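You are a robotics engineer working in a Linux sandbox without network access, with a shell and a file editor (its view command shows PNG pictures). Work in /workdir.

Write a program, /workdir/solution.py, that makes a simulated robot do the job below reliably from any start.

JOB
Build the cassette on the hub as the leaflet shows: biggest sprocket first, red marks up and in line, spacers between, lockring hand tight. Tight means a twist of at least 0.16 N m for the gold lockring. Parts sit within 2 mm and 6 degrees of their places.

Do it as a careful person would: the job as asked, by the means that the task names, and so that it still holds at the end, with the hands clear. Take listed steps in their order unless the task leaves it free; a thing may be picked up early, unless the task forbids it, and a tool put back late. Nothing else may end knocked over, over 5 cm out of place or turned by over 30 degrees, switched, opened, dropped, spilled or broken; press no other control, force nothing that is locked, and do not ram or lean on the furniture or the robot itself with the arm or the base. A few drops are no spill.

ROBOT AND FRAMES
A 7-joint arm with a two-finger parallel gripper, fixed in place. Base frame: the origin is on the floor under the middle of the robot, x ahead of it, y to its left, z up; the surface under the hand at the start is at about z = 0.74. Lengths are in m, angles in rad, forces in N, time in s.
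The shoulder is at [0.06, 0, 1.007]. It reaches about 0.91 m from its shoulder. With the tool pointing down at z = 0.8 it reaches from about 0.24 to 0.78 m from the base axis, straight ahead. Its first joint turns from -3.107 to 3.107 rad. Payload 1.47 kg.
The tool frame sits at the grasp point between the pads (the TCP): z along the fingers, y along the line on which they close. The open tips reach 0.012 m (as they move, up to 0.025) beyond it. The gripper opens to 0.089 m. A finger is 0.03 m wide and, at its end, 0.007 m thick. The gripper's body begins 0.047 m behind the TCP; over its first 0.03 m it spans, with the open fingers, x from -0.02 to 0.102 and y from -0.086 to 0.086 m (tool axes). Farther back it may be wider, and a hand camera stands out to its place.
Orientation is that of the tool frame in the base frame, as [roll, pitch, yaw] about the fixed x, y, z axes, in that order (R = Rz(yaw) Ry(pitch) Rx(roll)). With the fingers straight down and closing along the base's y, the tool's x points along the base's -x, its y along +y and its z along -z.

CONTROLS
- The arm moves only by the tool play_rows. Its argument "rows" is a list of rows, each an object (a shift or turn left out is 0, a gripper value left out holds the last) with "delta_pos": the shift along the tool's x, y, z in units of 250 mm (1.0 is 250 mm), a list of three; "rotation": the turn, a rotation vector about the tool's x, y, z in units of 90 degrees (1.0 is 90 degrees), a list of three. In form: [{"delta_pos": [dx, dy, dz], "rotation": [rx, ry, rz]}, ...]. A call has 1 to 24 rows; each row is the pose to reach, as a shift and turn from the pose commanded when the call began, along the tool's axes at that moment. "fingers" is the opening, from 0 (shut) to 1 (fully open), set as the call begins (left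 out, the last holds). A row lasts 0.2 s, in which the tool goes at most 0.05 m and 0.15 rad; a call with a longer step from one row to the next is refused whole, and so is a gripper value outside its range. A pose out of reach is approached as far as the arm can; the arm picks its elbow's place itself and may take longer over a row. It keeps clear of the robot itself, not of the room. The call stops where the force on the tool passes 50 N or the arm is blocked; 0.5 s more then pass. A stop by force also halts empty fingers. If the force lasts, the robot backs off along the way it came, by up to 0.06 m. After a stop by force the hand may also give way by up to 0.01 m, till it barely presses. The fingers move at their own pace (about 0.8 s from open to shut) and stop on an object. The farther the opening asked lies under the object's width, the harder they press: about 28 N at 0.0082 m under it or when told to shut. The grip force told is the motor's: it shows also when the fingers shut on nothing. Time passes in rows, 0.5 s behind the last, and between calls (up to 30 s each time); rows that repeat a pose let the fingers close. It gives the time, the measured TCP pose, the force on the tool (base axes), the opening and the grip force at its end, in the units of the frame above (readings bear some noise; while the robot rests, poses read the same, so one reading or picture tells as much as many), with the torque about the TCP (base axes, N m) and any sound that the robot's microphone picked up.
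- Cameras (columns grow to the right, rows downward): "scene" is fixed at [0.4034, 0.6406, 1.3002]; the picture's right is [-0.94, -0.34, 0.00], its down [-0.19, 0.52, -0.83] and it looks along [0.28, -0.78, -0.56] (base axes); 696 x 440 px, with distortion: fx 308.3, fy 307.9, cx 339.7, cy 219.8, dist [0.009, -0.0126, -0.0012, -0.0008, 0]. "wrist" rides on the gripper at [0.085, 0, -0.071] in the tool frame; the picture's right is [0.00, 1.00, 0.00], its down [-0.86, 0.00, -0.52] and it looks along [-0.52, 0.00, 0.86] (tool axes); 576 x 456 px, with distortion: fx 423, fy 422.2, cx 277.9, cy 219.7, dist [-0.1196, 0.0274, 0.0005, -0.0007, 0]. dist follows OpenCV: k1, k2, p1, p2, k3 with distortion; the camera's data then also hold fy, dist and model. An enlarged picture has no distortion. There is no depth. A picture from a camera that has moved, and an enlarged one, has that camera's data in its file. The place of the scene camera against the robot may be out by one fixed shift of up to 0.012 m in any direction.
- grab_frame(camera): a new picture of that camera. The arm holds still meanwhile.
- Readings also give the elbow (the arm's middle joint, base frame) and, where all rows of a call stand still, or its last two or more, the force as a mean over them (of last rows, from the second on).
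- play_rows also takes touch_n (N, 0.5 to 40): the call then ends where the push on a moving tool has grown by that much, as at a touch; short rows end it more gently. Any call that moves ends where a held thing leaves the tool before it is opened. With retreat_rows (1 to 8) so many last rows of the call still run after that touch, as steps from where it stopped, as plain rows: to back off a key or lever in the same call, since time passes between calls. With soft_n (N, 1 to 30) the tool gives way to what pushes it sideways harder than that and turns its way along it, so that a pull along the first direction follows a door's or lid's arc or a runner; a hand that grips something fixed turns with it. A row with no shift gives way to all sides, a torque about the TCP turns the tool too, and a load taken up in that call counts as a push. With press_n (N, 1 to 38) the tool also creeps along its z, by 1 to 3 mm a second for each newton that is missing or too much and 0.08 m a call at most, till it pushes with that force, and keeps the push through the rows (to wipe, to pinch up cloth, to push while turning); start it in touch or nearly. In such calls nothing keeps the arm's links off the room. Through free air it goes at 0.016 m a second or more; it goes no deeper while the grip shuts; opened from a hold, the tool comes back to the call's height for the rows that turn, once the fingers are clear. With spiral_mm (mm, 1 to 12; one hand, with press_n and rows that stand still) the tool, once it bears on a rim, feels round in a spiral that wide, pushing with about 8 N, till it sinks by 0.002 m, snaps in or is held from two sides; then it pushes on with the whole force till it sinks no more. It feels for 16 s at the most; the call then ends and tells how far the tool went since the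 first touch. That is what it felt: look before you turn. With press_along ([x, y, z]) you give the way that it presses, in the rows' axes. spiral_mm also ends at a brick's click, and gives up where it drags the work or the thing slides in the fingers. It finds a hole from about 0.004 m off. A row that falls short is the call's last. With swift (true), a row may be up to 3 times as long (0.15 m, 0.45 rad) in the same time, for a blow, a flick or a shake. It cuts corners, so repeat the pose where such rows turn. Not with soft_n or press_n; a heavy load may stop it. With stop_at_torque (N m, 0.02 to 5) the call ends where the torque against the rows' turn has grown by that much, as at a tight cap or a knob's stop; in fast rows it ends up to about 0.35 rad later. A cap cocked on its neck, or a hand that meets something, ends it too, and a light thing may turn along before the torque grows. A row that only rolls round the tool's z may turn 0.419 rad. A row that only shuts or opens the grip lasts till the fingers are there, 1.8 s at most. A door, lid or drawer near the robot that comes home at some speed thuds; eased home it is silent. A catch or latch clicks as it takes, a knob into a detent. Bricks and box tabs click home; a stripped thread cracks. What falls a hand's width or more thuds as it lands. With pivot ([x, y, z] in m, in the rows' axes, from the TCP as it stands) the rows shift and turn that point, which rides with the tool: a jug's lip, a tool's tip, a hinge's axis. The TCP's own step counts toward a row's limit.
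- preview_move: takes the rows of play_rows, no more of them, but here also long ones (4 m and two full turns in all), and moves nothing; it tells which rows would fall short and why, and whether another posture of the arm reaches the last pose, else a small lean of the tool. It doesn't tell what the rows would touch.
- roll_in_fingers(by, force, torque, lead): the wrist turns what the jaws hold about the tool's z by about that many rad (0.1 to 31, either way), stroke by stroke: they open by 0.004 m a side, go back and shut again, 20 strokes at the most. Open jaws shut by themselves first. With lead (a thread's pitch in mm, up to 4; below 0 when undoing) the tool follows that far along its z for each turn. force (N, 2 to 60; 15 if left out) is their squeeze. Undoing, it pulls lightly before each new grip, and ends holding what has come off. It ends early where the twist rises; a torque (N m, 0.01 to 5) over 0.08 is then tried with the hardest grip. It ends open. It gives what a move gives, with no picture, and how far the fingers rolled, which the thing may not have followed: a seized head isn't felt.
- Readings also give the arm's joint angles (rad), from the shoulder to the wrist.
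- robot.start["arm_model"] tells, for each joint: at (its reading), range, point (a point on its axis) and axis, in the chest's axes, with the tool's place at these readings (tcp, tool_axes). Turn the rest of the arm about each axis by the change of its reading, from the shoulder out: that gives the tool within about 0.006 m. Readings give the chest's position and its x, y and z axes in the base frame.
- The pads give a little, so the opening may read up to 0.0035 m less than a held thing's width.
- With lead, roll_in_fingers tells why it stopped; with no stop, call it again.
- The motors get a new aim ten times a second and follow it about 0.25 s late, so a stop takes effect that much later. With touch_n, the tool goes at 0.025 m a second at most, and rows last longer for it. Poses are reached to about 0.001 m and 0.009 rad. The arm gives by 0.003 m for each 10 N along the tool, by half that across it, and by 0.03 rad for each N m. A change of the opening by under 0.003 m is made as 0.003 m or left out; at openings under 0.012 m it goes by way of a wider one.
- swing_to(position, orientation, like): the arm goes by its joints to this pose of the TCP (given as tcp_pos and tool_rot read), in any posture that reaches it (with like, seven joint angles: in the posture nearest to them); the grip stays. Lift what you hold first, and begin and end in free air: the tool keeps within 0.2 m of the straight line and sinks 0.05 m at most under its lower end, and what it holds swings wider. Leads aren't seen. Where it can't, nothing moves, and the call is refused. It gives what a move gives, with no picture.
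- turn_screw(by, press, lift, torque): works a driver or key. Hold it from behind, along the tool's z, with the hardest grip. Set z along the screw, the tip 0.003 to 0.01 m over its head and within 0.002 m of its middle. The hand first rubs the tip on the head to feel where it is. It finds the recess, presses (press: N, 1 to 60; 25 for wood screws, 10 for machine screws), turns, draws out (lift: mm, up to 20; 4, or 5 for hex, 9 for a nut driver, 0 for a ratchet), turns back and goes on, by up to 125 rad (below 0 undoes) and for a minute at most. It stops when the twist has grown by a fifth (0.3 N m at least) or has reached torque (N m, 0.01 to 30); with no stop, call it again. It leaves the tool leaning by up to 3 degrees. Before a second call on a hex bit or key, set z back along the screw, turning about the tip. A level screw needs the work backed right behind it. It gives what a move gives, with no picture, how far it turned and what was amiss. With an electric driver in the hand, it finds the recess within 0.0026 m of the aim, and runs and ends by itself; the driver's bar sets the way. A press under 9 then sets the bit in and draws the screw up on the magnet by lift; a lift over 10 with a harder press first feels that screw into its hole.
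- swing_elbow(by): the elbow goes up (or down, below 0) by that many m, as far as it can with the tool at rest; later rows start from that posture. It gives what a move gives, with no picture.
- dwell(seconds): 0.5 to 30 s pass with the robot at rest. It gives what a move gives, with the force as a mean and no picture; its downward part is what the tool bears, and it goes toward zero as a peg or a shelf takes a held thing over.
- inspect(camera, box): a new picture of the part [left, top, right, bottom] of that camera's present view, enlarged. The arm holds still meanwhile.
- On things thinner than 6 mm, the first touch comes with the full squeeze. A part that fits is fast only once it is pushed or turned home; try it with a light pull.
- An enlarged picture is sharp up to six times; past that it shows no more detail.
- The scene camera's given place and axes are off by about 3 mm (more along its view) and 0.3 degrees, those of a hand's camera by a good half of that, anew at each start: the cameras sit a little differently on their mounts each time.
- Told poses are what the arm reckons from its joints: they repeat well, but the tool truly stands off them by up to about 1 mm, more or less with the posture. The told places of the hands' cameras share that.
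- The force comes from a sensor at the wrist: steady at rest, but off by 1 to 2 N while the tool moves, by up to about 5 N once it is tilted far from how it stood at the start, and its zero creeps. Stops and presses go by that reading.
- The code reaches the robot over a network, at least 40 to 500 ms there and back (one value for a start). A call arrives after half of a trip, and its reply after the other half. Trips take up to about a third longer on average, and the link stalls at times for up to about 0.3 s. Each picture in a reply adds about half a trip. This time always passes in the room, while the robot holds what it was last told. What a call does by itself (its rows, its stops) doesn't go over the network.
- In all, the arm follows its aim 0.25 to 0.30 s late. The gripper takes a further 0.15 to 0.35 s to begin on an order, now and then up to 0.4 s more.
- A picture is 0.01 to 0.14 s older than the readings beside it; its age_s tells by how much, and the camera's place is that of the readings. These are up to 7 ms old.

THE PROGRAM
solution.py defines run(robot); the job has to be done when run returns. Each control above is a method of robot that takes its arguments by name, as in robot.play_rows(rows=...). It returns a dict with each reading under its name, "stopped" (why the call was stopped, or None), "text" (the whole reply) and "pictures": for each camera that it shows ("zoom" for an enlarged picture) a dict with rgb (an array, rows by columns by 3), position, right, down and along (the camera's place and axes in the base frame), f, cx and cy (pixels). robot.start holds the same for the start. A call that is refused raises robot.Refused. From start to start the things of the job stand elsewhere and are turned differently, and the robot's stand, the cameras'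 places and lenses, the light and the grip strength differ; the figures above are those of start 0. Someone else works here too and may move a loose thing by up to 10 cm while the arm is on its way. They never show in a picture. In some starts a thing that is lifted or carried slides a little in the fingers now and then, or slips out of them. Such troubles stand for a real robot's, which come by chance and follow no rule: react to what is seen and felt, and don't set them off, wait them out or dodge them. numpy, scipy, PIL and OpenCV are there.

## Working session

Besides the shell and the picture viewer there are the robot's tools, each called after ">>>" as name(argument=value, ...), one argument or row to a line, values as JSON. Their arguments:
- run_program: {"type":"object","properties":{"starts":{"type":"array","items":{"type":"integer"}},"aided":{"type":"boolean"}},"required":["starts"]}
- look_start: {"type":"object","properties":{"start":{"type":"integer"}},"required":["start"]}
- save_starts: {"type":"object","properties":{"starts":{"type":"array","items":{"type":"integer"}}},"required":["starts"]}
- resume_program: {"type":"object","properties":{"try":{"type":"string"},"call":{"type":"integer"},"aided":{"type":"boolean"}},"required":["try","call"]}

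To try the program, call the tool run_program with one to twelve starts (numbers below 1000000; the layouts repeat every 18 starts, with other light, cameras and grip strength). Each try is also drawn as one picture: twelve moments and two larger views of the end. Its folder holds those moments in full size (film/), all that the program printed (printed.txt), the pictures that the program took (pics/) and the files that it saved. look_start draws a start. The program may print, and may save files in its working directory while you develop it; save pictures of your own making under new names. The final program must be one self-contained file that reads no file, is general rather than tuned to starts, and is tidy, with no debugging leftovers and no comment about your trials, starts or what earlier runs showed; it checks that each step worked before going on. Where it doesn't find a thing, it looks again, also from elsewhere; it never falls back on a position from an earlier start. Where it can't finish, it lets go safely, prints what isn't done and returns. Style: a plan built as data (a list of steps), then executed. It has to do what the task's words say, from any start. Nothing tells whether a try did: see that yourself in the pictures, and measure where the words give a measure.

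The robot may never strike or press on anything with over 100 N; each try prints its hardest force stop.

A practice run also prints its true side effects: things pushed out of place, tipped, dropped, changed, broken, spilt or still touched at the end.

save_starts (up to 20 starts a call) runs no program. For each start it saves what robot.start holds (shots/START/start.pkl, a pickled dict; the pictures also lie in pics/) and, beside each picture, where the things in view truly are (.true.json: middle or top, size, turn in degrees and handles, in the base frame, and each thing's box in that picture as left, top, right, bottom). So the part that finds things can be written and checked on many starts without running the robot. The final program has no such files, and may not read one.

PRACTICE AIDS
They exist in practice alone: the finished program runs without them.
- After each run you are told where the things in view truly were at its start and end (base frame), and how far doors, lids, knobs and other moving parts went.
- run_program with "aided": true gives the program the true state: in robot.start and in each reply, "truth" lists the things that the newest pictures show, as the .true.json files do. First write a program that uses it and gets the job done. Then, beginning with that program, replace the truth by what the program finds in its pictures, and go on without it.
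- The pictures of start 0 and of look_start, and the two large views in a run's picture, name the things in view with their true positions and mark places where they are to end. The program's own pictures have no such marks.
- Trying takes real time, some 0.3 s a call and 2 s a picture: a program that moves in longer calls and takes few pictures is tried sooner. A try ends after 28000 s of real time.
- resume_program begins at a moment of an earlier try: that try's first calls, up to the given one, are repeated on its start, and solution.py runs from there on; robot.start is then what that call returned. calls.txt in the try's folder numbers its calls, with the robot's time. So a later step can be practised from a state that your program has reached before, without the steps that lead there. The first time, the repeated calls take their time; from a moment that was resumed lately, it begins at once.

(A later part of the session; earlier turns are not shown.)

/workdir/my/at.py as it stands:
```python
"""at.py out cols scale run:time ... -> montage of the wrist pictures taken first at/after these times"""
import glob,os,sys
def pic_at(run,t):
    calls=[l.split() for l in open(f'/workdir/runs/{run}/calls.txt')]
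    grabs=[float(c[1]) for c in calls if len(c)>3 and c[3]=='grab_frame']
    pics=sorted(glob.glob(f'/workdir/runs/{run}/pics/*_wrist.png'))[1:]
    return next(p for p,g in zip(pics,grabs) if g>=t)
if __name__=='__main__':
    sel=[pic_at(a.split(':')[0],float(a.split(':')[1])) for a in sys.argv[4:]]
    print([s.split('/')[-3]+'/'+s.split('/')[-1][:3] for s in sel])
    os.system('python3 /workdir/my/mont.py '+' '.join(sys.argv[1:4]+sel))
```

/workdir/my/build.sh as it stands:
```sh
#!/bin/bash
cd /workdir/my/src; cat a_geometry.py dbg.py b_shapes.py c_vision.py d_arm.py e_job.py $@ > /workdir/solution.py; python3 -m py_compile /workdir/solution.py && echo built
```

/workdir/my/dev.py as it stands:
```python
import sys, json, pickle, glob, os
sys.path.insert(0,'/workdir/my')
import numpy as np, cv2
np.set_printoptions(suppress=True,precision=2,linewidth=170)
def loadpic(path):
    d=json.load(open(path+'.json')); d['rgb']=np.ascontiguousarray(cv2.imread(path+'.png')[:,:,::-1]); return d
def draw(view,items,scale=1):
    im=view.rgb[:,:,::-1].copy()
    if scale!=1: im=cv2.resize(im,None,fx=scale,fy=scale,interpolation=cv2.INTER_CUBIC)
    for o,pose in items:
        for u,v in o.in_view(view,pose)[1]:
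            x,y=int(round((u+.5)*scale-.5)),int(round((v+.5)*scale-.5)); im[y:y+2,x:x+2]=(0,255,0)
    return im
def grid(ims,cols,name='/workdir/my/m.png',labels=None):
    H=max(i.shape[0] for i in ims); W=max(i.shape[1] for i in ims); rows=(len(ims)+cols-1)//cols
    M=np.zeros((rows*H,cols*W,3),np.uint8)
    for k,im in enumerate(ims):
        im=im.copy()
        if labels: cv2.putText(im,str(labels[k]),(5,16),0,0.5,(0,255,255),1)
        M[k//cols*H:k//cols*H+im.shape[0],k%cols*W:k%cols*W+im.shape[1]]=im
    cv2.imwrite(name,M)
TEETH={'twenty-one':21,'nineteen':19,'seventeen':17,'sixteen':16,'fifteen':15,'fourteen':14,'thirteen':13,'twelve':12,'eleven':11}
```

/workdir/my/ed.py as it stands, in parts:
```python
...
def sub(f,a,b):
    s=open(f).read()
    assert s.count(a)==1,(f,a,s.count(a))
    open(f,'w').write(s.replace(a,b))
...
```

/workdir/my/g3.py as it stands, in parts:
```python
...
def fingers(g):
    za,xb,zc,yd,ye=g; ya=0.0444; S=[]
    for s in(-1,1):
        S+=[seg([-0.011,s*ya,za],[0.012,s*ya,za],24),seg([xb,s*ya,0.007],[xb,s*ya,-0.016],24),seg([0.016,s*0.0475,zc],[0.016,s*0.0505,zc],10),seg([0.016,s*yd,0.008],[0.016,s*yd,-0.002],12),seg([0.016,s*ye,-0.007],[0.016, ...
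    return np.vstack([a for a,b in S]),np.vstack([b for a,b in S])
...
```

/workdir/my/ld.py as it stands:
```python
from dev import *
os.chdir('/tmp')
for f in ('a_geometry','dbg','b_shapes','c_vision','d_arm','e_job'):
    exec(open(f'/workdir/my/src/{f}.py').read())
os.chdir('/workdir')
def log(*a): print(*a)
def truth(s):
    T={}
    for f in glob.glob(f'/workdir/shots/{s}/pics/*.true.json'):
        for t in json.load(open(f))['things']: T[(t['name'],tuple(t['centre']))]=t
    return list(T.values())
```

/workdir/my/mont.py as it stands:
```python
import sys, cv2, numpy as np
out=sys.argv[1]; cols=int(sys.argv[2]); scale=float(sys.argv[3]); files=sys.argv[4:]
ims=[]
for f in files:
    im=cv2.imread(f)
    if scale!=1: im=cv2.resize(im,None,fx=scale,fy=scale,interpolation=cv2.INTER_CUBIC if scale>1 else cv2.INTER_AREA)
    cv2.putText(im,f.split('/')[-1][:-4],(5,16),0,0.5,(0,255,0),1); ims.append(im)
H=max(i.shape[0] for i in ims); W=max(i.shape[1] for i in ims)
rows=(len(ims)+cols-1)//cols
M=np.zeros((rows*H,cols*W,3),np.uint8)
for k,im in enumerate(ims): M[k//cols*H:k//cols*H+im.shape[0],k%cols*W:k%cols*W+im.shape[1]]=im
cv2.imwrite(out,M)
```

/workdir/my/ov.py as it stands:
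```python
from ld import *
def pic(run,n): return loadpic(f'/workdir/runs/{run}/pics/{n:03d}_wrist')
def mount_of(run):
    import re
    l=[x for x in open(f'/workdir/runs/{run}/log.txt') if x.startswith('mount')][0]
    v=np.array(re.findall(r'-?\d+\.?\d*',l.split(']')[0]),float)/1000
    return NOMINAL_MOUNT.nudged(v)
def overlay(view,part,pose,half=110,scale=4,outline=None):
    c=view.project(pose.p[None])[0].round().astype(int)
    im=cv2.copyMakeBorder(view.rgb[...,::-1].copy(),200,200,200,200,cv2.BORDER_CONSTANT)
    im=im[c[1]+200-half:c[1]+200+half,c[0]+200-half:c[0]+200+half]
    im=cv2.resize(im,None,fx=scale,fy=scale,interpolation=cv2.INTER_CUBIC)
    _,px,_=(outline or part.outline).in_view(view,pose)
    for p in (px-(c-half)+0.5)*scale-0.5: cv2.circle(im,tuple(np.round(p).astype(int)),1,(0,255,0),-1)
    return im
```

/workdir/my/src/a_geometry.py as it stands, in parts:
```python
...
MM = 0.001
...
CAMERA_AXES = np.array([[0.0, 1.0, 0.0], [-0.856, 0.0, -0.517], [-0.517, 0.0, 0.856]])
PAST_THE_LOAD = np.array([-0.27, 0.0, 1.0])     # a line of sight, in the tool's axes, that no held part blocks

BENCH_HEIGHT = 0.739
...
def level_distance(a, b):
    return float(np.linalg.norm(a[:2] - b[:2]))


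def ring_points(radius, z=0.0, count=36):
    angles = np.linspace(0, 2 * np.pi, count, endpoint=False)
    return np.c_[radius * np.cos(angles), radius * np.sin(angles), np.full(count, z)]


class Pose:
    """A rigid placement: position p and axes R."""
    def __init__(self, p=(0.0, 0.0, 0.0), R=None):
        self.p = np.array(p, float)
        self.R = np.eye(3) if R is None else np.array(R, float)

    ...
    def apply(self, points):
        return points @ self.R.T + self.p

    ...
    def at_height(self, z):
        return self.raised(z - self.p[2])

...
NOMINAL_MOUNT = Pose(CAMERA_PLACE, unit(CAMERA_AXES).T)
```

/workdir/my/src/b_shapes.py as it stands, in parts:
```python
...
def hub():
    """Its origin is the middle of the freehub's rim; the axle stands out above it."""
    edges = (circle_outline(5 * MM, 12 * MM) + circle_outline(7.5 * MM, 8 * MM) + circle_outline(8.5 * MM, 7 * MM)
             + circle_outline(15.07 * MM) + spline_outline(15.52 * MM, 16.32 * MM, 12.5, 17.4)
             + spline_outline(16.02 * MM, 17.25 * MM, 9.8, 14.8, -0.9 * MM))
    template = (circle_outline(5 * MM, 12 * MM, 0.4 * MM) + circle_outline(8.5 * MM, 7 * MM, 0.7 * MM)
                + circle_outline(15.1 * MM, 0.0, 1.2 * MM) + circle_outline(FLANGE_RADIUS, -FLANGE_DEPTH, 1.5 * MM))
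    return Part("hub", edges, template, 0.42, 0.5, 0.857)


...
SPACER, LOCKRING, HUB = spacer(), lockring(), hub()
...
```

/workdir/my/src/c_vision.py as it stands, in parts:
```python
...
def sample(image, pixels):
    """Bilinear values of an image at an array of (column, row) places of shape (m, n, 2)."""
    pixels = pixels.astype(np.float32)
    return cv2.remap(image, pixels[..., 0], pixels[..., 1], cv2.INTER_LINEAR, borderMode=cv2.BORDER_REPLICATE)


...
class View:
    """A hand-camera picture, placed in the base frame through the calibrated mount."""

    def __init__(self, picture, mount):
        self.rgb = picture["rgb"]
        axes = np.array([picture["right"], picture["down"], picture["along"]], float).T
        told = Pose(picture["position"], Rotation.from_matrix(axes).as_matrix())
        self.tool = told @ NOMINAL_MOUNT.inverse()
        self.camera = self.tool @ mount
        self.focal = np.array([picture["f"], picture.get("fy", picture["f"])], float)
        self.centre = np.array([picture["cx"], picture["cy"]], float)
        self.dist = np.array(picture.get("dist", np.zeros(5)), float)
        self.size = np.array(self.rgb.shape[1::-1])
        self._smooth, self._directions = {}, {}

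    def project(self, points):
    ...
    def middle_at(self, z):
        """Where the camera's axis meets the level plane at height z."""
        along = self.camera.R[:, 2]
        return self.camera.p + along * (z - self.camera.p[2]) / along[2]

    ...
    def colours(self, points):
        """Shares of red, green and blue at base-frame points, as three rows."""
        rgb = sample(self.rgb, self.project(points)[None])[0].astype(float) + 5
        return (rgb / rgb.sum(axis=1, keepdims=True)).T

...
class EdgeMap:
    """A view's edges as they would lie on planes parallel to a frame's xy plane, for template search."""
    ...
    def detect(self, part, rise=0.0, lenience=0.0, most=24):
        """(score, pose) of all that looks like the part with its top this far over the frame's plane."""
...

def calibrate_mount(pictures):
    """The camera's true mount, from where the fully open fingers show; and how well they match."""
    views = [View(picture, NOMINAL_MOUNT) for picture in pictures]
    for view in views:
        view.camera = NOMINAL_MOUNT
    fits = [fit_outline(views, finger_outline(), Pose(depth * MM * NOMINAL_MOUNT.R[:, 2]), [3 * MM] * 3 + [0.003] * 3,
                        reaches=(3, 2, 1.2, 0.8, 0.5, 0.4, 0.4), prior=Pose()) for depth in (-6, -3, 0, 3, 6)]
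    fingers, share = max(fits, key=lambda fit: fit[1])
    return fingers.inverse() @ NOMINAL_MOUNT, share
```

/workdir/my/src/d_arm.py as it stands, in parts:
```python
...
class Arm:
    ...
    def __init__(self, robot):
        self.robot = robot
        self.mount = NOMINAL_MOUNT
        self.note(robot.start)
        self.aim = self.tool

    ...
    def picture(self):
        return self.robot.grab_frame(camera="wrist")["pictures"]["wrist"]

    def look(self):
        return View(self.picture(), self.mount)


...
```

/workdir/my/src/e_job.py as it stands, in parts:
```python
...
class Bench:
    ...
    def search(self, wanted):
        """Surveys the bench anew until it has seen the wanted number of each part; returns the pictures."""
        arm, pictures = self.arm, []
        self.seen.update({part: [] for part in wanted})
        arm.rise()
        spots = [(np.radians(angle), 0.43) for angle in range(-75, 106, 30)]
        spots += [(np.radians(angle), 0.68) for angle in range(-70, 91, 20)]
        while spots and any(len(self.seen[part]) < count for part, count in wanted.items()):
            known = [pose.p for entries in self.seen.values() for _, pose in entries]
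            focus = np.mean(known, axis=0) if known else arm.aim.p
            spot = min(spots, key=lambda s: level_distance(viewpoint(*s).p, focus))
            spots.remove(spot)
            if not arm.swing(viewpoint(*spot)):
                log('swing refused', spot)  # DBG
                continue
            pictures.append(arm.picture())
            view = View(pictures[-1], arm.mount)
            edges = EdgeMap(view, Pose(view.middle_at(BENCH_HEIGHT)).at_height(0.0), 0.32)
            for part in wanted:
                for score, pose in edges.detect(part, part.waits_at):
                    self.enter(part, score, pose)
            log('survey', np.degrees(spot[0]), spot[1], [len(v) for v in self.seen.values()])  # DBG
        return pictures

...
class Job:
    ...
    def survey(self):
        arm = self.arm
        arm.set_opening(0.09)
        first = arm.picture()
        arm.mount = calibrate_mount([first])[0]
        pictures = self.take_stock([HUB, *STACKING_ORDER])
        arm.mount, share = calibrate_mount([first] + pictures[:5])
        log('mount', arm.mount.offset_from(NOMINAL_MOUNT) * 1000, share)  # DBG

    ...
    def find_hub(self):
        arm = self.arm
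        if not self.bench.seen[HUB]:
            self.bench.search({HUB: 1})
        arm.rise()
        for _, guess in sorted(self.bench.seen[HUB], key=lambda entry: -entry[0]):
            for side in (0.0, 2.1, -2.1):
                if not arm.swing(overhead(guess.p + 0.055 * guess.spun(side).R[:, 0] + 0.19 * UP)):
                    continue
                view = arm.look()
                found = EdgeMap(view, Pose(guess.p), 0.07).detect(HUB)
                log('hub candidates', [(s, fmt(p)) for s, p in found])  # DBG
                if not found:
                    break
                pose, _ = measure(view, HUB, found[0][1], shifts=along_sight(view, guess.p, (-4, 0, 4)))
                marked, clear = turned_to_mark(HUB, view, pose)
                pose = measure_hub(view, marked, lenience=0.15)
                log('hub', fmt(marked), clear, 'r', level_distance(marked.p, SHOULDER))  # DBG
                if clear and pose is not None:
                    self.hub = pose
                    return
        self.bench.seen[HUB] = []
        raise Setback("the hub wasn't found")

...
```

View /tmp/m.png

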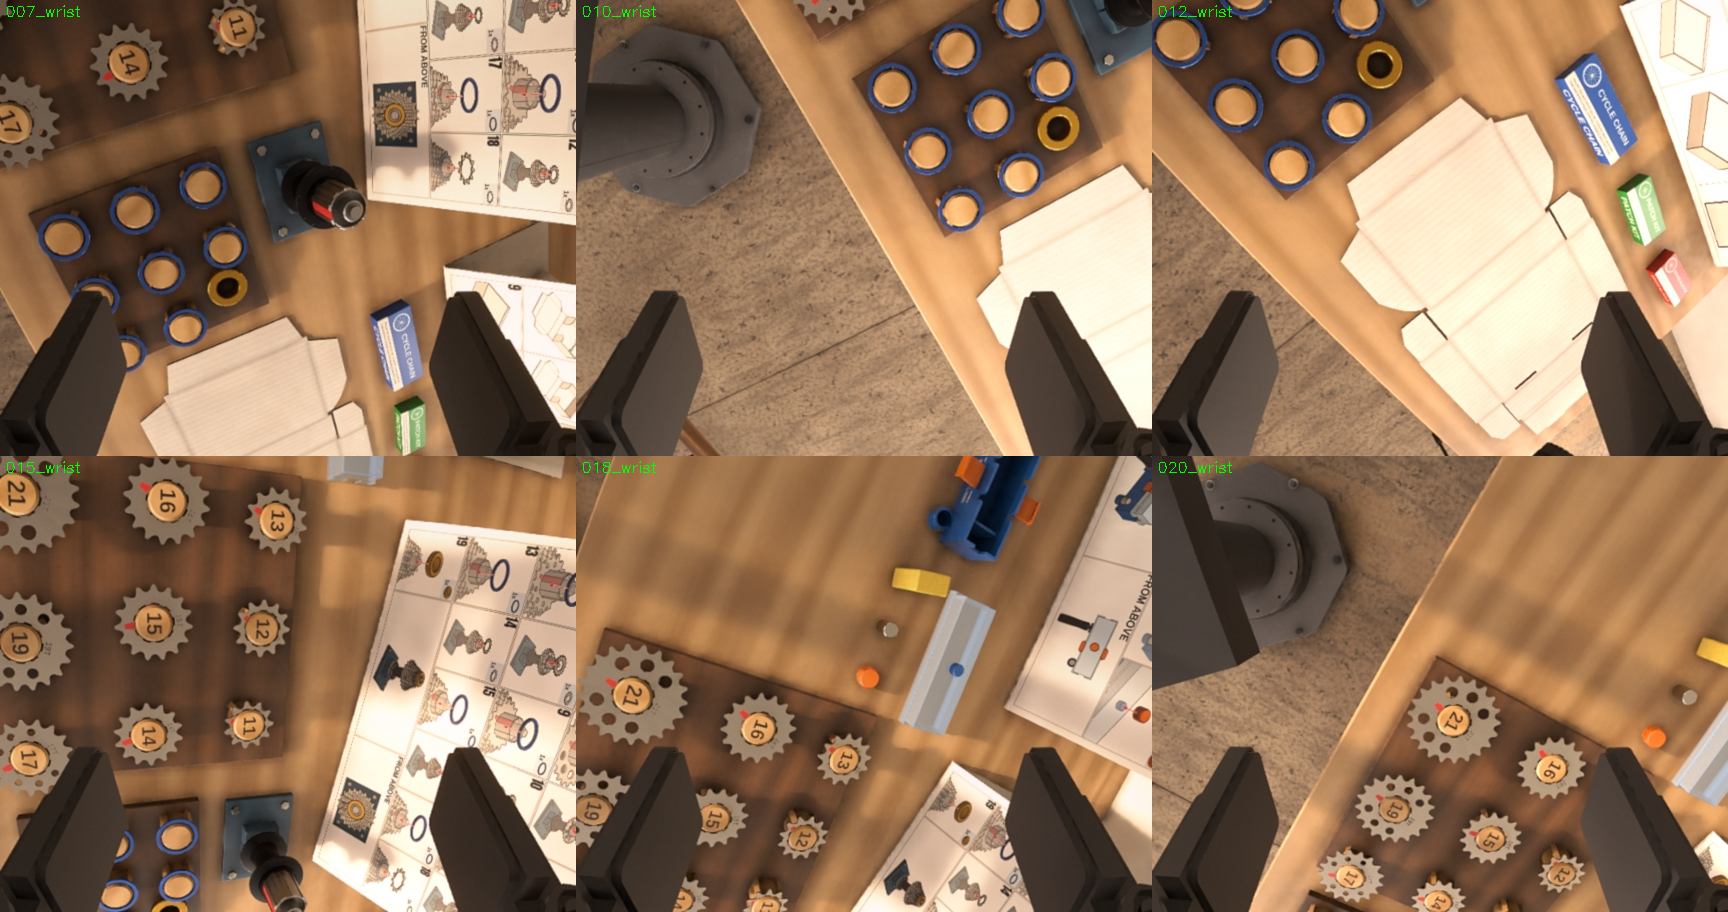

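```bash
cd /workdir/my; cat > t_hub.py <<'E'
from t_held import *
import ld,sys
ld.log=lambda *a:None
hc=ld.has_colour_of; ld.has_colour_of=lambda *a:True
for run in sorted(glob.glob('/workdir/runs/02[5689]_start*')):
    run=run.split('/')[-1]; m=mount_of(run)
    L=open(f'/workdir/runs/{run}/log.txt').read()
    n=len(re.findall('^survey',L.split('===== find')[0],re.M))
    h=re.findall(r'^   hub \[([^\]]*)\]',L,re.M); H=np.array(h[0].split(),float)/1000 if h else np.array([0.672,0.345,0.857])
    out=[]
    for f in sorted(glob.glob(f'/workdir/runs/{run}/pics/*_wrist.png'))[2:2+min(n,7)]:
        v=View(loadpic(f[:-4]),m); e=EdgeMap(v,Pose(v.middle_at(BENCH_HEIGHT)).at_height(0.0),0.32)
        for s,p in e.detect(HUB,HUB.waits_at,0.12):
            red,_,blue=v.colours(p.at_height(BENCH_HEIGHT+5*MM).apply(ring_points(35*MM)))
            good=level_distance(p.p,H)<0.02
            if good or np.percentile(blue-red,70)>-0.03: out.append(('HUB' if good else 'x')+' %.2f/%.3f'%(s,np.percentile(blue-red,70)))
    fr,_,fb=(v.rgb[400:440,40:80].reshape(-1,3).astype(float)+5).mean(0)/(v.rgb[400:440,40:80].reshape(-1,3).astype(float)+5).mean(0).sum()
    print(run,'finger %.3f'%(fb-fr),' '.join(out))
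E
python3 t_hub.py
```

```text
025_start3 finger -0.062 HUB 0.44/0.090 HUB 0.62/0.105 x 0.44/0.023
025_start7 finger -0.087 HUB 0.62/0.086 HUB 0.42/0.067 x 0.36/-0.025
026_start1 finger -0.085 HUB 0.38/0.056 HUB 0.70/0.077
026_start11 finger -0.085 HUB 0.43/0.074
026_start14 finger -0.046 HUB 0.54/0.084
026_start2 finger -0.034 HUB 0.69/0.136 x 0.32/-0.012 x 0.45/-0.025 x 0.38/0.015 x 0.30/-0.012
026_start4 finger -0.088 HUB 0.66/0.068 HUB 0.32/0.057
026_start5 finger -0.084 HUB 0.62/0.064
028_start11 finger -0.087 HUB 0.43/0.072
028_start2 finger -0.035 HUB 0.68/0.141 x 0.31/-0.011 x 0.47/-0.021 x 0.43/-0.027 x 0.39/-0.015 x 0.31/-0.012
028_start5 finger -0.081 HUB 0.63/0.065
028_start6 finger -0.076 HUB 0.49/0.079
028_start8 finger -0.063 HUB 0.38/0.066 x 0.35/0.133 x 0.44/-0.011 HUB 0.61/0.095
028_start9 finger -0.059 HUB 0.71/0.124 x 0.44/-0.007 x 0.38/-0.011 HUB 0.65/0.112 x 0.46/0.089 HUB 0.39/0.104 x 0.38/-0.002
029_start10 finger -0.020 HUB 0.63/0.105 x 0.30/-0.025 x 0.45/-0.003
029_start12 finger -0.108 HUB 0.65/0.053
029_start13 finger -0.139 HUB 0.64/0.038 x 0.31/0.029
```

```bash
cd /workdir/my; cat > t_wb.py <<'E'
from t_held import *
import ld,sys
ld.log=lambda *a:None
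def lc(c): return np.array([np.log(c[2]/c[0]), np.log(c[1]**2/c[0]/c[2])])
R=[]
for run in sorted(glob.glob('/workdir/runs/02[5689]_start*')):
    run=run.split('/')[-1]; m=mount_of(run)
    L=open(f'/workdir/runs/{run}/log.txt').read()
    n=len(re.findall('^survey',L.split('===== find')[0],re.M))
    h=re.findall(r'^   hub \[([^\]]*)\]',L,re.M); H=np.array(h[0].split(),float)/1000 if h else np.array([0.672,0.345,0.857])
    fs=sorted(glob.glob(f'/workdir/runs/{run}/pics/*_wrist.png'))
    V=[View(loadpic(f[:-4]),m) for f in fs[2:2+min(n,5)]]
    v=min(V,key=lambda v:np.linalg.norm(v.project(H)-v.centre))
    if not h: H=EdgeMap(v,Pose(v.middle_at(BENCH_HEIGHT)).at_height(0.0),0.32).match and H
    px=sample(v.rgb,v.project(Pose(H).at_height(0.744).apply(ring_points(0.035,count=72)))[None])[0].astype(float)+5
    c=np.array([lc(p) for p in px]); plate=np.percentile(c[:,0],75)
    fing=lc(np.median(np.vstack([np.vstack([w.rgb[380:440,40:80].reshape(-1,3),w.rgb[380:440,490:530].reshape(-1,3)]) for w in V]),0)+5.)
    first=loadpic(fs[0][:-4])['rgb']; f0=lc(np.median(np.vstack([first[380:440,40:80].reshape(-1,3),first[380:440,490:530].reshape(-1,3)]),0)+5.)
    med=lc(np.median(np.vstack([w.rgb[::4,::4].reshape(-1,3) for w in V]),0)+5.)
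    R.append([plate,fing[0],f0[0],med[0]]); print(run,'plate %.2f'%plate,'finger',fing,'first',f0,'median',med)
R=np.array(R); print([np.std(R[:,0]-R[:,k]).round(3) for k in (1,2,3)],np.std(R[:,0]))
out=[]
for d in glob.glob('/workdir/shots/*/pics/*wrist.png'):
    im=cv2.imread(d)[...,::-1]; out.append(lc(np.median(np.vstack([im[380:440,40:80].reshape(-1,3),im[380:440,490:530].reshape(-1,3)]),0)+5.))
out=np.array(out); print(np.sort(out[:,0])); print(np.sort(out[:,1]))
E
python3 t_wb.py
```

```text
025_start3 plate 0.29 finger [-0.18  0.01] first [-0.15  0.03] median [-0.37  0.07]
025_start7 plate 0.22 finger [-0.25  0.04] first [-0.21  0.01] median [-0.45  0.06]
026_start1 plate 0.18 finger [-0.31  0.02] first [-0.31  0.02] median [-0.56  0.09]
026_start11 plate 0.24 finger [-0.26  0.04] first [-0.25  0.06] median [-0.5   0.12]
026_start14 plate 0.27 finger [-0.22  0.06] first [-0.22  0.06] median [-0.51  0.12]
026_start2 plate 0.43 finger [-0.05  0.  ] first [-0.07 -0.02] median [-0.36  0.05]
026_start4 plate 0.23 finger [-0.26  0.02] first [-0.27  0.02] median [-0.54  0.12]
026_start5 plate 0.22 finger [-0.26 -0.04] first [-0.23  0.01] median [-0.58  0.1 ]
028_start11 plate 0.23 finger [-0.27  0.04] first [-0.25  0.06] median [-0.49  0.11]
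028_start2 plate 0.43 finger [-0.05  0.  ] first [-0.07 -0.02] median [-0.38  0.06]
028_start5 plate 0.21 finger [-0.25  0.03] first [-0.23  0.01] median [-0.58  0.11]
028_start6 plate 0.27 finger [-0.32  0.08] first [-0.26  0.02] median [-0.51  0.08]
028_start8 plate 0.30 finger [-0.35  0.06] first [-0.28  0.07] median [-0.54  0.11]
028_start9 plate 0.37 finger [-0.15  0.07] first [-0.14  0.06] median [-0.39  0.07]
029_start10 plate 0.33 finger [-0.09  0.06] first [-0.12  0.06] median [-0.42  0.14]
029_start12 plate 0.17 finger [-0.34  0.03] first [-0.33  0.05] median [-0.56  0.08]
029_start13 plate 0.09 finger [-0.36 -0.05] first [-0.4  -0.03] median [-0.59  0.05]
[np.float64(0.05), np.float64(0.036), np.float64(0.049)] 0.08728941580929114
[-0.4  -0.37 -0.37 -0.36 -0.35 -0.33 -0.31 -0.3  -0.29 -0.28 -0.27 -0.27 -0.26 -0.26 -0.25 -0.25 -0.25 -0.25 -0.23 -0.23 -0.22 -0.22 -0.21 -0.21 -0.21 -0.2  -0.19 -0.19 -0.19 -0.19 -0.19 -0.19 -0.18
 -0.18 -0.18 -0.17 -0.16 -0.16 -0.15 -0.14 -0.12 -0.07 -0.07]
[-0.03 -0.02 -0.01 -0.01 -0.01 -0.    0.    0.01  0.01  0.01  0.01  0.01  0.01  0.01  0.01  0.02  0.02  0.02  0.02  0.03  0.03  0.03  0.03  0.03  0.03  0.03  0.04  0.05  0.05  0.05  0.06  0.06  0.06
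  0.06  0.06  0.06  0.06  0.07  0.07  0.08  0.08  0.08  0.1 ]
```

```bash
cd /workdir/my; python3 - <<'E'
from ed import *
sub('c_vision.py','def __init__(self, picture, mount):\n        self.rgb = picture["rgb"]','def __init__(self, picture, mount, balance=1.0):\n        self.rgb, self.balance = picture["rgb"], balance')
sub('c_vision.py','rgb = sample(self.rgb, self.project(points)[None])[0].astype(float) + 5','rgb = (sample(self.rgb, self.project(points)[None])[0] + 5.0) * self.balance')
sub('c_vision.py','def calibrate_mount(','''def colour_balance(picture):
    """Gains for red, green and blue that take out the colour cast, judged by the fully open fingers."""
    view = View(picture, NOMINAL_MOUNT)
    pads = np.array(list(product(range(-10, 11, 2), (-44.4, 44.4), range(-14, 5, 2)))) * MM
    return FINGER_COLOUR / np.median(view.colours(view.tool.apply(pads)), axis=1)


def calibrate_mount(''')
sub('a_geometry.py','PAST_THE_LOAD','FINGER_COLOUR = np.array([0.368, 0.336, 0.296])     # shares of red, green and blue in average light\nPAST_THE_LOAD')
sub('d_arm.py','self.mount = NOMINAL_MOUNT','self.mount, self.balance = NOMINAL_MOUNT, 1.0')
sub('d_arm.py','return View(self.picture(), self.mount)','return View(self.picture(), self.mount, self.balance)')
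sub('e_job.py','view = View(pictures[-1], arm.mount)','view = View(pictures[-1], arm.mount, arm.balance)')
sub('e_job.py','arm.mount = calibrate_mount([first])[0]','arm.mount, arm.balance = calibrate_mount([first])[0], colour_balance(first)')
sub('e_job.py','self.bench.search({HUB: 1})','self.bench.search({HUB: 3})')
sub('b_shapes.py','template, 0.42, 0.5, 0.857','template, 0.4, 0.5, 0.857')
E
python3 - <<'E'
import sys; sys.path.insert(0,'/workdir/my')
from ld import *
B=np.array([colour_balance(loadpic(d[:-4])) for d in sorted(glob.glob('/workdir/shots/*/pics/*wrist.png'))])
print(B.mean(0),B.min(0),B.max(0),colour_balance(loadpic('/workdir/runs/029_start13/pics/000_wrist')))
E
cat > dl.sh <<'E'
#!/bin/bash
# recovery log: dl.sh run
awk '/^=====/{h=$0; on=0} /INJECTED|SLIPPED|TROUBLE/{if(!on)print h; on=1} on' /workdir/runs/$1/log.txt | grep -v "mean force\|note:\|^   hub\|^   drift\|^  sight\|^  over\|^  hover\|off axis\|wiggle\|rim blue 0.00\|   blue\|^survey\|\]$.*sprocket \[" | sed -e 's/ err \[[^]]*\]//; s/ T \[[^]]*\]//; s/ q \[[^]]*\]//; s/ shift \[[^]]*\]//; s/-tooth sprocket/T/; s/  */ /g; s/\.\([0-9]\)[0-9]*\([] ]\)/.\1\2/g' | cut -c1-${2:-130}
E
chmod +x dl.sh; sed -i 's/; s\/\\.\\(\[0-9\]\\)\[0-9\]\*\\(\[\] \]\\)\/.\\1\\2\/g//' dl.sh; ./dl.sh 029_start10 | grep -v "^[0-9]*T \[\|^hub \[\|^spacer \[\|^lockring \[" | head -150
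```

```text
[1.01 1.01 0.99] [0.93 0.98 0.89] [1.1  1.03 1.07] [0.93 1.03 1.07]
===== put on the 21T
 INJECTED drop at [510.4 266.4 911.9] from hub [-155.34 10.39 51.08]
TROUBLE dropped
 looking at [509.83 266.08 748. ] 63.1
 locate 21T [522.2 253.28 765.87] yaw -166.0 tilt [ 24.16 -15.61] share 0.81 True level 0.51
 grip: cost 11.1 wrists 75 35 lean 0 gap 16.3 hublean 29 slant 5.0
 unwinding [-1.749, -0.674, 2.145, 1.96, 0.723, 0.913, 0.822]
 above t 106.4 p [522.7 252.8 808.8] F [-0.3, 0.0, -0.3] w 0.0888 g 0.1
 locate 21T [521.86 252.01 762.97] yaw -166.4 tilt [ 23.84 -15.15] share 0.90 True level 0.0
 grip: cost 11.1 wrists 75 36 lean 0 gap 17.3 hublean 29 slant 5.2
 down -0.0 t 112.1 p [522.2 252. 766.9] F [0.0, 0.2, 0.2] w 0.0888 g 0.1
 grip t 113.6 p [522.1 252. 767.2] F [-0.2, 0.1, 1.1] w 0.0864 g 28.0
 weight 0.80 of 0.88
 locate 21T [595.3 263.62 888.17] yaw -134.8 tilt [-0.08 -0.08] share 0.83 True level 0.0
 locate 21T [665.78 255.88 876.75] yaw -134.8 tilt [ 0.09 -0.03] share 0.84 True level 0.0
 insert -5.6 goal -33.4 seat -33.4 t 128.5 p [664.4 255.9 858.4] F [0.2, 0.5, 0.3] w 0.0864 g 27.6
 insert -34.5 goal -33.4 seat -33.4 t 132.2 p [664.4 255.6 829.5] F [-1.0, 0.3, 3.2] w 0.0864 g 27.8
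 seat: -0.86 over, share 0.76 [ 0.14 0.29 -4.71]
===== put on spacer 1
 INJECTED drop at [666.3 256.6 896.6] from hub [ 0.33 0.32 37.27]
TROUBLE dropped
 rim blue 0.26
 looking at [665.97 256.28 859.33] 179.1
 locate spacer [665.75 260.88 841.12] yaw 12.3 tilt [ 25.52 -35.04] share 0.57 True level 0.8500000000000001
 grip: cost 14.3 wrists 73 -99 lean 0 gap 71.3 hublean 49 slant 1.1
 above t 192.0 p [665.9 260.8 886.9] F [0.3, -0.1, 0.4] w 0.0524 g 0.1
 locate spacer [665.49 261.21 840.44] yaw 12.4 tilt [ 25.49 -35.26] share 0.18 True level 0.34
 locate spacer [665.78 260.86 841.03] yaw -0.0 tilt [0.09 0.03] share 0.20 True level 0.8500000000000001
TROUBLE the spacer isn't where it was
 rim blue 0.11
 looking at [665.97 256.28 859.33] 209.0
 locate spacer [664.35 262.41 834.45] yaw -0.0 tilt [0. 0.02] share 0.41 True level 0.8500000000000001
 looking at [665.75 260.88 748. ] 216.1
 locate spacer [665.79 261.63 747.89] yaw 0.0 tilt [ 0.01 -0.01] share 0.39 True level 0.8500000000000001
 looking at [775.75 260.88 748. ] 229.7
 locate spacer [708.13 246.22 715.84] yaw -0.0 tilt [0.02 0.13] share 0.33 True level 0.8500000000000001
 looking at [720.75 356.14 748. ] 241.9
 locate spacer [720.35 356.15 747.84] yaw 0.0 tilt [ 0.04 -0.02] share 0.18 True level 0.8500000000000001
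 looking at [610.75 356.14 748. ] 253.8
 locate spacer [649.99 304.84 763.62] yaw -0.0 tilt [-0.04 -0.18] share 0.31 True level 0.8500000000000001
 looking at [555.75 260.88 748. ] 267.2
 locate spacer [616.52 263.74 809.98] yaw -1.4 tilt [ -9.09 -16.46] share 0.30 True level 0.8500000000000001
 looking at [610.75 165.62 748. ] 280.4
 locate spacer [552.84 199.14 731.81] yaw -5.8 tilt [-31.11 -17.12] share 0.36 True level 0.8500000000000001
 looking at [720.75 165.62 748. ] 292.4
 locate spacer [673.88 215.22 716.3 ] yaw 0.0 tilt [ 0.07 -0.09] share 0.34 True level 0.8500000000000001
 looking at [875.75 260.88 748. ] 307.2
 locate spacer [881.29 191.23 833.04] yaw -7.2 tilt [30.91 18.76] share 0.30 True level 0.8500000000000001
 looking at [847.62 365.88 748. ] 318.2
 locate spacer [847.44 365.64 747.48] yaw 0.0 tilt [-0. -0.] share 0.21 True level 0.8500000000000001
 looking at [770.75 442.75 748. ] 329.3
 locate spacer [770.83 441.96 748.72] yaw 0.0 tilt [-0.03 0. ] share 0.24 True level 0.8500000000000001
 looking at [665.75 470.88 748. ] 340.6
 locate spacer [665.7 470.3 748.61] yaw -0.0 tilt [0.01 0.02] share 0.24 True level 0.8500000000000001
 looking at [560.75 442.75 748. ] 352.1
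 locate spacer [561.31 441.63 747.53] yaw 0.0 tilt [ 0.02 -0. ] share 0.28 True level 0.8500000000000001
 looking at [483.88 365.88 748. ] 364.2
 locate spacer [484.03 365.74 748.34] yaw -0.0 tilt [0. 0.02] share 0.08 True level 0.8500000000000001
 looking at [455.75 260.88 748. ] 376.4
 locate spacer [455. 261.2 747.95] yaw -0.0 tilt [0.04 0.01] share 0.16 True level 0.8500000000000001
 looking at [483.88 155.88 748. ] 389.5
 locate spacer [524.61 138.69 722.77] yaw 3.6 tilt [ 27.17 -14. ] share 0.41 True level 0.8500000000000001
 looking at [560.75 79.02 748. ] 402.8
 locate spacer [568.25 106.07 715.57] yaw 2.5 tilt [34.78 -6.02] share 0.39 True level 0.8500000000000001
 looking at [665.75 50.88 748. ] 414.8
 locate spacer [606.83 64.53 732.18] yaw -2.6 tilt [-24.54 -12.36] share 0.35 True level 0.8500000000000001
 looking at [770.75 79.02 748. ] 426.8
 locate spacer [770.87 78.23 748.11] yaw -0.0 tilt [0.01 0.02] share 0.12 True level 0.8500000000000001
 looking at [847.62 155.88 748. ] 438.3
 locate spacer [874.68 175.38 731.12] yaw -0.0 tilt [0.09 0.02] share 0.35 True level 0.8500000000000001
TROUBLE the spacer wasn't found
 looking at [665.97 256.28 859.33] 460.2
 locate spacer [673.63 258.18 851.96] yaw -3.9 tilt [39.14 7. ] share 0.77 True level 0.68
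 grip: cost 9.2 wrists 13 -83 lean 0 gap 77.4 hublean 44 slant 0.0
 above t 469.9 p [673.5 257.8 899.4] F [-0.4, 0.1, -0.1] w 0.0528 g 0.1
 locate spacer [673.2 257.42 856.43] yaw -3.3 tilt [40.29 6.51] share 0.84 True level 0.0
 grip: cost 10.3 wrists 13 -84 lean 0 gap 80.1 hublean 45 slant 0.2
 down -0.6 t 474.5 p [673. 257.5 874.8] F [-0.1, -0.1, 0.0] w 0.0528 g 0.0
 grip t 476.1 p [672.9 257.5 875.2] F [-0.1, -0.1, 0.2] w 0.0412 g 27.8
 weight -0.20 of 0.00
 locate spacer [688.91 175.28 887.18] yaw 97.0 tilt [0.2 0.65] share 0.69 True level 0.0
 locate spacer [665.91 256.41 877.45] yaw 96.6 tilt [-0.06 -0.28] share 0.66 True level 0.0
 insert -19.8 goal -18.7 seat -31.0 t 495.7 p [669.6 242.5 853.3] F [-1.4, -0.2, 3.2] w 0.0412 g 27.6
 locate spacer [665.5 256.82 859.47] yaw -134.7 tilt [-0.03 0.16] share 0.41 True level 0.34
===== put on spacer 2
 INJECTED drop at [665.6 256.1 883.7] from hub [-0.26 0.05 24.24]
TROUBLE dropped
 locate spacer [665.55 256.72 855.9 ] yaw -134.5 tilt [-7.34 6.65] share 0.76 True level 0.17
 lies at [-0.34 0.35 -3.47] seat -26.9
===== put on spacer 3
 INJECTED drop at [666. 256.8 895.9] from hub [ 0.41 0.46 36.45]
TROUBLE dropped
 locate spacer [665.82 257.23 857.91] yaw -135.0 tilt [0.04 0.38] share 0.66 True level 0.0
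 lies at [-0.07 0.94 -1.49] seat -22.7
===== put on spacer 4
 INJECTED drop at [665.1 256. 896.5] from hub [-0.9 -0.31 37.12]
TROUBLE dropped
 rim blue 0.42
 looking at [666. 256.31 859.38] 724.1
 locate spacer [663.62 260.58 856.9 ] yaw 3.3 tilt [-15.09 31.02] share 0.75 True level 0.68
 grip: cost 6.9 wrists -97 -93 lean 0 gap 75.0 hublean 37 slant 0.9
 above t 736.2 p [664.1 260.5 903.6] F [-0.8, -0.1, 0.3] w 0.0528 g 0.1
 locate spacer [663.4 259.96 855.89] yaw 3.4 tilt [-14.59 31.22] share 0.75 True level 0.0
 grip: cost 7.3 wrists -97 -93 lean 0 gap 74.3 hublean 37 slant 1.1
 down -0.2 t 740.9 p [664.2 259.9 873.7] F [-0.2, -0.2, -0.3] w 0.0528 g 0.1
 grip t 742.6 p [664. 260. 874.] F [-0.8, 0.0, 0.7] w 0.0412 g 27.4
 weight 0.50 of 0.00
 locate spacer [696.02 185.37 889.37] yaw -7.1 tilt [-3.69 -6.35] share 0.71 True level 0.17
 locate spacer [665.25 256.86 877.07] yaw -6.5 tilt [ 0.66 -0.81] share 0.75 True level 0.0
 insert -6.1 goal -5.0 seat -18.6 t 756.7 p [669.4 250.3 867.2] F [-1.0, 0.4, 2.8] w 0.0412 g 27.9
 locate spacer [665.77 256.38 856.76] yaw -134.8 tilt [ 0.25 -0.42] share 0.41 True level 0.34
===== put on the 15T
 INJECTED drop at [665.7 256.6 903.6] from hub [-0.33 0.4 43.87]
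TROUBLE dropped
 seat: 9.15 over, share 0.27 [0.06 0.2 7.43]
 locate 15T [666.04 256.45 852.29] yaw -134.4 tilt [-0.23 -0.1 ] share 0.26 True level 0.34
 looking at [666.03 256.2 859.73] 802.1
 locate 15T [665.28 249.18 857.23] yaw -116.2 tilt [ -1.73 -33.74] share 0.67 True level 0.8500000000000001
 grip: cost 14.6 wrists -53 -31 lean 27 gap 74.8 hublean -9 slant 3.6
 above t 828.4 p [664.6 246.9 898.9] F [-0.5, 0.0, 0.3] w 0.0736 g 0.3
 locate 15T [665.22 249.16 858.7 ] yaw -116.8 tilt [ -1.4 -34.77] share 0.95 True level 0.0
 grip: cost 16.3 wrists -53 -31 lean 27 gap 75.1 hublean -10 slant 4.1
 down -0.1 t 833.2 p [664.6 247.2 871.6] F [-0.5, 0.2, 0.3] w 0.0736 g 0.2
 grip t 834.9 p [664.7 246.9 872.1] F [-0.2, -0.1, 0.6] w 0.062 g 27.6
 weight 0.40 of 0.45
 locate 15T [628.51 211.58 887.68] yaw -135.1 tilt [ 0.29 -0.08] share 0.92 True level 0.0
 locate 15T [666.79 255.46 876.09] yaw -135.1 tilt [ 0.29 -0.06] share 0.91 True level 0.0
 insert -7.1 goal -6.3 seat -16.8 t 850.0 p [668.9 262.4 864.6] F [-1.6, -0.7, 3.0] w 0.0616 g 27.5
 seat: 13.20 over, share 0.43 [0.04 0.48 1.87]
 locate 15T [666.14 256.34 851.86] yaw -135.3 tilt [8.09 6.12] share 0.67 True level 0.34
 lies at [ 0.24 0.21 -7.44] seat -16.8
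TROUBLE the 15T isn't seated on the hub
 looking at [665.87 256.19 859.35] 867.8
 locate 15T [666.32 256.76 851.73] yaw -135.2 tilt [6.9 6.48] share 0.70 True level 0.8500000000000001
 grip: cost 0.5 wrists -22 -22 lean 0 gap 83.5 hublean 10 slant 0.1
 above t 890.2 p [666.1 257. 895.7] F [-0.1, -0.5, -0.6] w 0.0736 g 0.1
 locate 15T [666.28 256.6 851.52] yaw -135.2 tilt [7.69 6.39] share 0.64 False level 0.34
 locate 15T [666.29 256.61 851.55] yaw -135.2 tilt [7.7 6.36] share 0.65 False level 0.8500000000000001
TROUBLE the 15T isn't where it was
 seat: 7.44 over, share 0.52 [ 0.04 0.16 -6.56]
 locate 15T [666.15 256.44 851.46] yaw -135.2 tilt [7.74 6.4 ] share 0.76 True level 0.17
 lies at [ 0.11 0.21 -7.78] seat -16.8
 looking at [665.87 256.19 859.35] 916.4
 locate 15T [666.28 256.95 852.07] yaw -135.1 tilt [7.76 6.05] share 0.72 True level 0.8500000000000001
 grip: cost 1.0 wrists -10 -10 lean 0 gap 79.1 hublean 10 slant 0.5
 above t 937.8 p [666.2 257.1 896.3] F [0.2, -0.2, -0.5] w 0.0736 g 0.1
 locate 15T [666.15 256.25 851.44] yaw -135.2 tilt [7.87 6.51] share 0.64 True level 0.34
 grip: cost 1.4 wrists -10 -10 lean 0 gap 78.3 hublean 10 slant 0.7
 down -0.5 t 943.8 p [666.2 256.3 866.7] F [-0.5, 0.1, -0.1] w 0.0736 g 0.1
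 grip t 945.5 p [666. 256.5 867.6] F [-0.6, 0.3, 0.4] w 0.0628 g 28.1
```

```bash
cd /workdir/my; ./dl.sh 029_start10 | grep -v "^[0-9]*T \[\|^hub \[\|^spacer \[\|^lockring \[" | awk '/spacer 5/{on=1} on' | head -90
```

```text
===== put on spacer 5
 INJECTED drop at [605.6 58.2 793.7] from hub [ -60.45 -198.04 -66.01]
TROUBLE dropped
 locate spacer [683.19 206.98 885.98] yaw 62.1 tilt [ 0.23 -0.34] share 0.78 True level 0.0
 locate spacer [666.57 255.9 876.91] yaw 62.0 tilt [ 0.13 -0.14] share 0.76 True level 0.0
 insert -14.5 goal -14.2 seat -14.4 t 1003.8 p [666.6 256.1 866.7] F [-1.2, -1.0, 3.1] w 0.0408 g 27.4
 locate spacer [666. 255.86 857.03] yaw -134.9 tilt [-0.12 -0.11] share 0.38 True level 0.34
===== put on the 14T
TROUBLE the 14T isn't where it was
 looking at [479.57 275.63 748. ] 1095.4
 locate 14T [499.65 264.77 771.2 ] yaw -140.4 tilt [ 33.09 -18.68] share 0.72 True level 0.8500000000000001
 grip: cost 11.3 wrists 56 34 lean 0 gap 9.1 hublean 41 slant 1.6
 unwinding [-1.667, -0.611, 2.115, 2.012, 0.675, 0.904, 0.51]
 above t 1140.9 p [499.7 264. 819.9] F [0.1, -0.2, 0.3] w 0.0696 g 0.1
 locate 14T [499.3 263.31 771.02] yaw -140.1 tilt [ 33.36 -17.69] share 0.97 True level 0.0
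 grip: cost 10.4 wrists 55 35 lean 0 gap 9.2 hublean 41 slant 1.2
 down -0.1 t 1145.8 p [500. 263.6 786.9] F [-0.1, -0.3, 0.3] w 0.0696 g 0.0
 grip t 1147.3 p [500. 263.6 787.2] F [-0.1, -0.3, 0.7] w 0.0588 g 28.2
 weight 0.30 of 0.39
 locate 14T [589.18 276.65 887.95] yaw -134.6 tilt [-0.05 -1.19] share 0.91 True level 0.0
 locate 14T [666.19 256.68 876.53] yaw -134.7 tilt [ 0.06 -0.66] share 0.92 True level 0.0
 insert -3.3 goal -1.6 seat -12.6 t 1161.0 p [655.9 260. 869.1] F [0.4, 0.2, 2.3] w 0.0588 g 27.8
 seat: -0.41 over, share 0.69 [-0.31 0.1 14.22]
===== put on spacer 6
 INJECTED drop at [665.6 256.5 884.2] from hub [-0.36 0.05 24.69]
TROUBLE dropped
 locate spacer [665.7 256.88 857.34] yaw -135.0 tilt [-0.54 2.04] share 0.65 True level 0.0
 lies at [-0.21 0.44 -1.96] seat -10.2
===== put on the 13T
 INJECTED drop at [421.4 489.6 877.5] from hub [-244.56 233.15 17.99]
TROUBLE dropped
 looking at [421.52 489.47 748. ] 1233.2
 locate 13T [397.29 489.6 769.94] yaw -150.6 tilt [-38.19 -4.47] share 0.68 True level 0.8500000000000001
 grip: cost 106.7 wrists 54 -0 lean 27 gap 10.3 hublean -15 slant 1.6
 above t 1269.5 p [394.4 489.9 821.1] F [0.0, -0.1, 0.3] w 0.066 g 0.1
 locate 13T [397.14 488.34 769.21] yaw -150.3 tilt [-38.44 -4.23] share 0.88 True level 0.0
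 grip: cost 109.9 wrists 53 -0 lean 27 gap 9.2 hublean -15 slant 1.4
 down 0.0 t 1274.6 p [394.6 488.8 786.2] F [-0.4, -0.2, 0.3] w 0.066 g 0.1
 grip t 1276.1 p [394.5 488.8 786.2] F [-0.5, -0.2, 0.7] w 0.0548 g 28.1
 weight 0.10 of 0.34
 locate 13T [612.63 235.03 887.7 ] yaw -134.9 tilt [-0.57 -1.06] share 0.90 True level 0.0
 not arrived [-27.06 -11.14 10.69 10.34 -5.68 2.73] None
 locate 13T [639. 245.2 886.78] yaw -134.9 tilt [-0.31 -0.71] share 0.90 True level 0.0
 not arrived [-26.93 -10.92 20.88 10.3 -5.1 2.69] None
TROUBLE the 13T couldn't be brought over the hub
 not arrived [ -1.4 -0.9 -25.1 0.89 0.38 -0.27] None
 locate 13T [611.68 234.5 887.42] yaw -135.0 tilt [0.08 0.04] share 0.89 True level 0.0
 not arrived [-28.52 -11.18 11.5 0.04 -4.05 -1.94] None
 locate 13T [636.81 244.62 886.56] yaw -135.0 tilt [-0.08 -0.01] share 0.90 True level 0.0
 not arrived [-28.55 -10.83 20.37 -0.78 -2.16 -1.45] None
TROUBLE the 13T couldn't be brought over the hub
 not arrived [ -1.7 -0.6 -25.2 0.77 -1.85 -0. ] None
 locate 13T [612.36 234.26 885.76] yaw -134.8 tilt [-0.23 -0.3 ] share 0.90 True level 0.0
 not arrived [-28.09 -11.63 10.63 2.6 -3.48 5.37] None
 locate 13T [637.87 244.94 886.75] yaw -134.8 tilt [-0.17 -0.25] share 0.91 True level 0.0
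 not arrived [-26.82 -11.33 20.81 4.95 -5.26 4.64] None
TROUBLE the 13T couldn't be brought over the hub
 not arrived [ -1.9 -0.3 -25.9 -1.38 -1.67 0.54] None
 looking at [336.66 347.85 748. ] 1329.3
 locate 13T [337.97 349.95 750.69] yaw -118.2 tilt [ 0.01 -0. ] share 0.98 True level 0.0
 grip: cost 1.0 wrists -93 -105 lean 0 gap 12.1 hublean -0 slant 0.0
 above t 1337.8 p [337.1 350.7 821.9] F [-0.1, -0.5, -0.1] w 0.0656 g 0.0
 locate 13T [337.75 348.84 751.22] yaw -118.3 tilt [ 0.3 -0.15] share 1.00 True level 0.0
 grip: cost 1.0 wrists -93 -105 lean 0 gap 12.7 hublean -0 slant 0.0
 down 0.7 t 1344.5 p [338. 348.6 769.9] F [-0.5, -0.6, 1.5] w 0.0656 g 0.0
 not arrived [ 1.65 1.76 5.4 -2.45 -0.72 2.13] None
 grip t 1346.2 p [339.4 350.6 775.3] F [-1.1, -0.7, 10.5] w 0.044 g 2.0
 LOST t 1346.2 p [339.4 350.6 775.3] F [-1.1, -0.7, 10.5] w 0.044 g 2.0
TROUBLE the 13T isn't in the hand
 looking at [337.75 348.84 748. ] 1357.3
 locate 13T [336.78 348.51 750.77] yaw -118.5 tilt [ 0.06 -0.02] share 0.99 True level 0.0
 grip: cost 1.7 wrists 18 6 lean 0 gap 12.2 hublean 0 slant 0.0
 unwinding [-1.094, -0.377, 1.983, 2.297, 0.515, 0.757, -0.066]
 above t 1372.6 p [336.5 348.3 822. ] F [-0.1, -0.5, 0.0] w 0.066 g 0.0
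 locate 13T [336.76 347.16 751.42] yaw -118.7 tilt [-0.1 -0.29] share 1.00 True level 0.0
 grip: cost 1.8 wrists 18 6 lean 0 gap 12.8 hublean -0 slant 0.1
 down 0.3 t 1379.2 p [336.5 347.3 769.6] F [0.3, 0.1, 0.6] w 0.066 g 0.1
 grip t 1380.7 p [337.3 347.6 772.2] F [0.2, -0.7, 4.2] w 0.0548 g 27.3
 weight 0.10 of 0.34
 locate 13T [614.74 240.87 886.93] yaw -134.9 tilt [-0.29 -0.23] share 0.91 True level 0.0
 locate 13T [665.8 256.73 876.28] yaw -134.8 tilt [-0.29 -0.11] share 0.88 True level 0.0
 insert -3.2 goal -8.4 seat -8.4 t 1394.9 p [666. 260.6 877. ] F [0.4, 3.5, 1.8] w 0.0436 g 15.1
 LOST t 1394.9 p [666. 260.6 877. ] F [0.4, 3.5, 1.8] w 0.0436 g 15.1
TROUBLE the 13T isn't in the hand
 not arrived [ 0.5 -3.5 -1.2 -8.71 0.41 -8.93] None
```

```bash
cd /workdir/my; ./dl.sh 029_start12 | head -8; grep -A14 "TROUBLE the spacer wasn't" /workdir/runs/029_start12/log.txt | grep -B3 -A6 "grip: cost" | cut -c1-150 | head -24; t=$(grep -m1 "looking at" /workdir/runs/029_start12/log.txt | awk '{print $NF}'); t2=$(grep "above t" /workdir/runs/029_start12/log.txt | sed -n 3p | awk '{print $3}'); t3=$(grep "looking at" /workdir/runs/029_start10/log.txt | sed -n 2p | awk '{print $NF}'); python3 at.py /tmp/m.png 2 1.4 029_start12:$t 029_start12:$t2 029_start10:$t3 029_start10:192
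```

```text
===== put on spacer 1
 INJECTED drop at [567.2 197.3 912.1] from hub [-99.42 -58.57 52.54]
TROUBLE dropped
 looking at [566.56 195.93 748. ] 78.6
 locate spacer [567.42 197.11 742.82] yaw -0.0 tilt [ 0.02 -0. ] share 0.61 True level 0.8500000000000001
 looking at [676.56 195.93 748. ] 90.8
 locate spacer [672.91 215.14 712.8 ] yaw -3.9 tilt [18.52 21.59] share 0.29 True level 0.8500000000000001
 looking at [621.56 291.19 748. ] 101.4
  looking at [566.56 195.93 748.  ] 492.9
   locate spacer [575.73 196.62 770.08] yaw -6.7 tilt [-43.49   0.72] share 0.66 True shift [ 9.17  0.7  22.08] level 0.8500000000000001
   note: ['mean force: [0.4, -0.72, -0.14]']
  grip: cost 23.9 wrists -149 13 lean 10 gap 9.6 hublean 58 slant 2.5
   note: ['mean force: [0.59, -0.64, -0.3]']
  above t 512.3 p [574.3 196.7 821.5] err [-0.23 -0.13 -0.25 -0.32  1.55  0.04] F [0.4, -0.6, -0.1] T [0.07, 0.05, -0.03] w 0.0524 g 0.1 q [ 0.61 -2.4
   locate spacer [575.51 196.66 770.41] yaw -6.7 tilt [-43.38   0.71] share 0.15 True shift [-0.22  0.04  0.33] level 0.34
   locate spacer [576.65 196.48 769.11] yaw -0.0 tilt [ 0.33 -0.  ] share 0.16 True shift [ 0.92 -0.14 -0.97] level 0.8500000000000001
TROUBLE the spacer isn't where it was
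   note: ['mean force: [0.39, -0.55, -0.05]']
--
  looking at [575.73 196.62 748.  ] 720.4
   locate spacer [575.57 198.75 727.69] yaw 0.8 tilt [-35.28   4.3 ] share 0.55 True shift [ -0.15   2.13 -20.31] level 0.8500000000000001
   note: ['mean force: [0.11, -0.77, 0.35]']
  grip: cost 33.5 wrists -149 -88 lean 0 gap -0.0 hublean 38 slant 0.7
   note: ['mean force: [0.24, -0.58, -0.35]']
  above t 739.1 p [575.3 199.  823.2] err [-0.27  0.25  0.25 -1.92 -1.69 -2.06] F [0.0, -0.6, 0.1] T [0.08, -0.03, 0.0] w 0.0524 g 0.1 q [ 0.01 -2.59]
   locate spacer [575.03 199.31 727.39] yaw 1.0 tilt [-35.18   4.48] share 0.18 True shift [-0.54  0.56 -0.3 ] level 0.34
   locate spacer [575.4  199.08 728.05] yaw 0.0 tilt [ 0.02 -0.  ] share 0.19 True shift [-0.18  0.33  0.35] level 0.8500000000000001
TROUBLE the spacer isn't where it was
   note: ['mean force: [-0.06, -0.64, 0.01]']
['029_start12/057', '029_start12/170', '029_start10/092', '029_start10/096']
```

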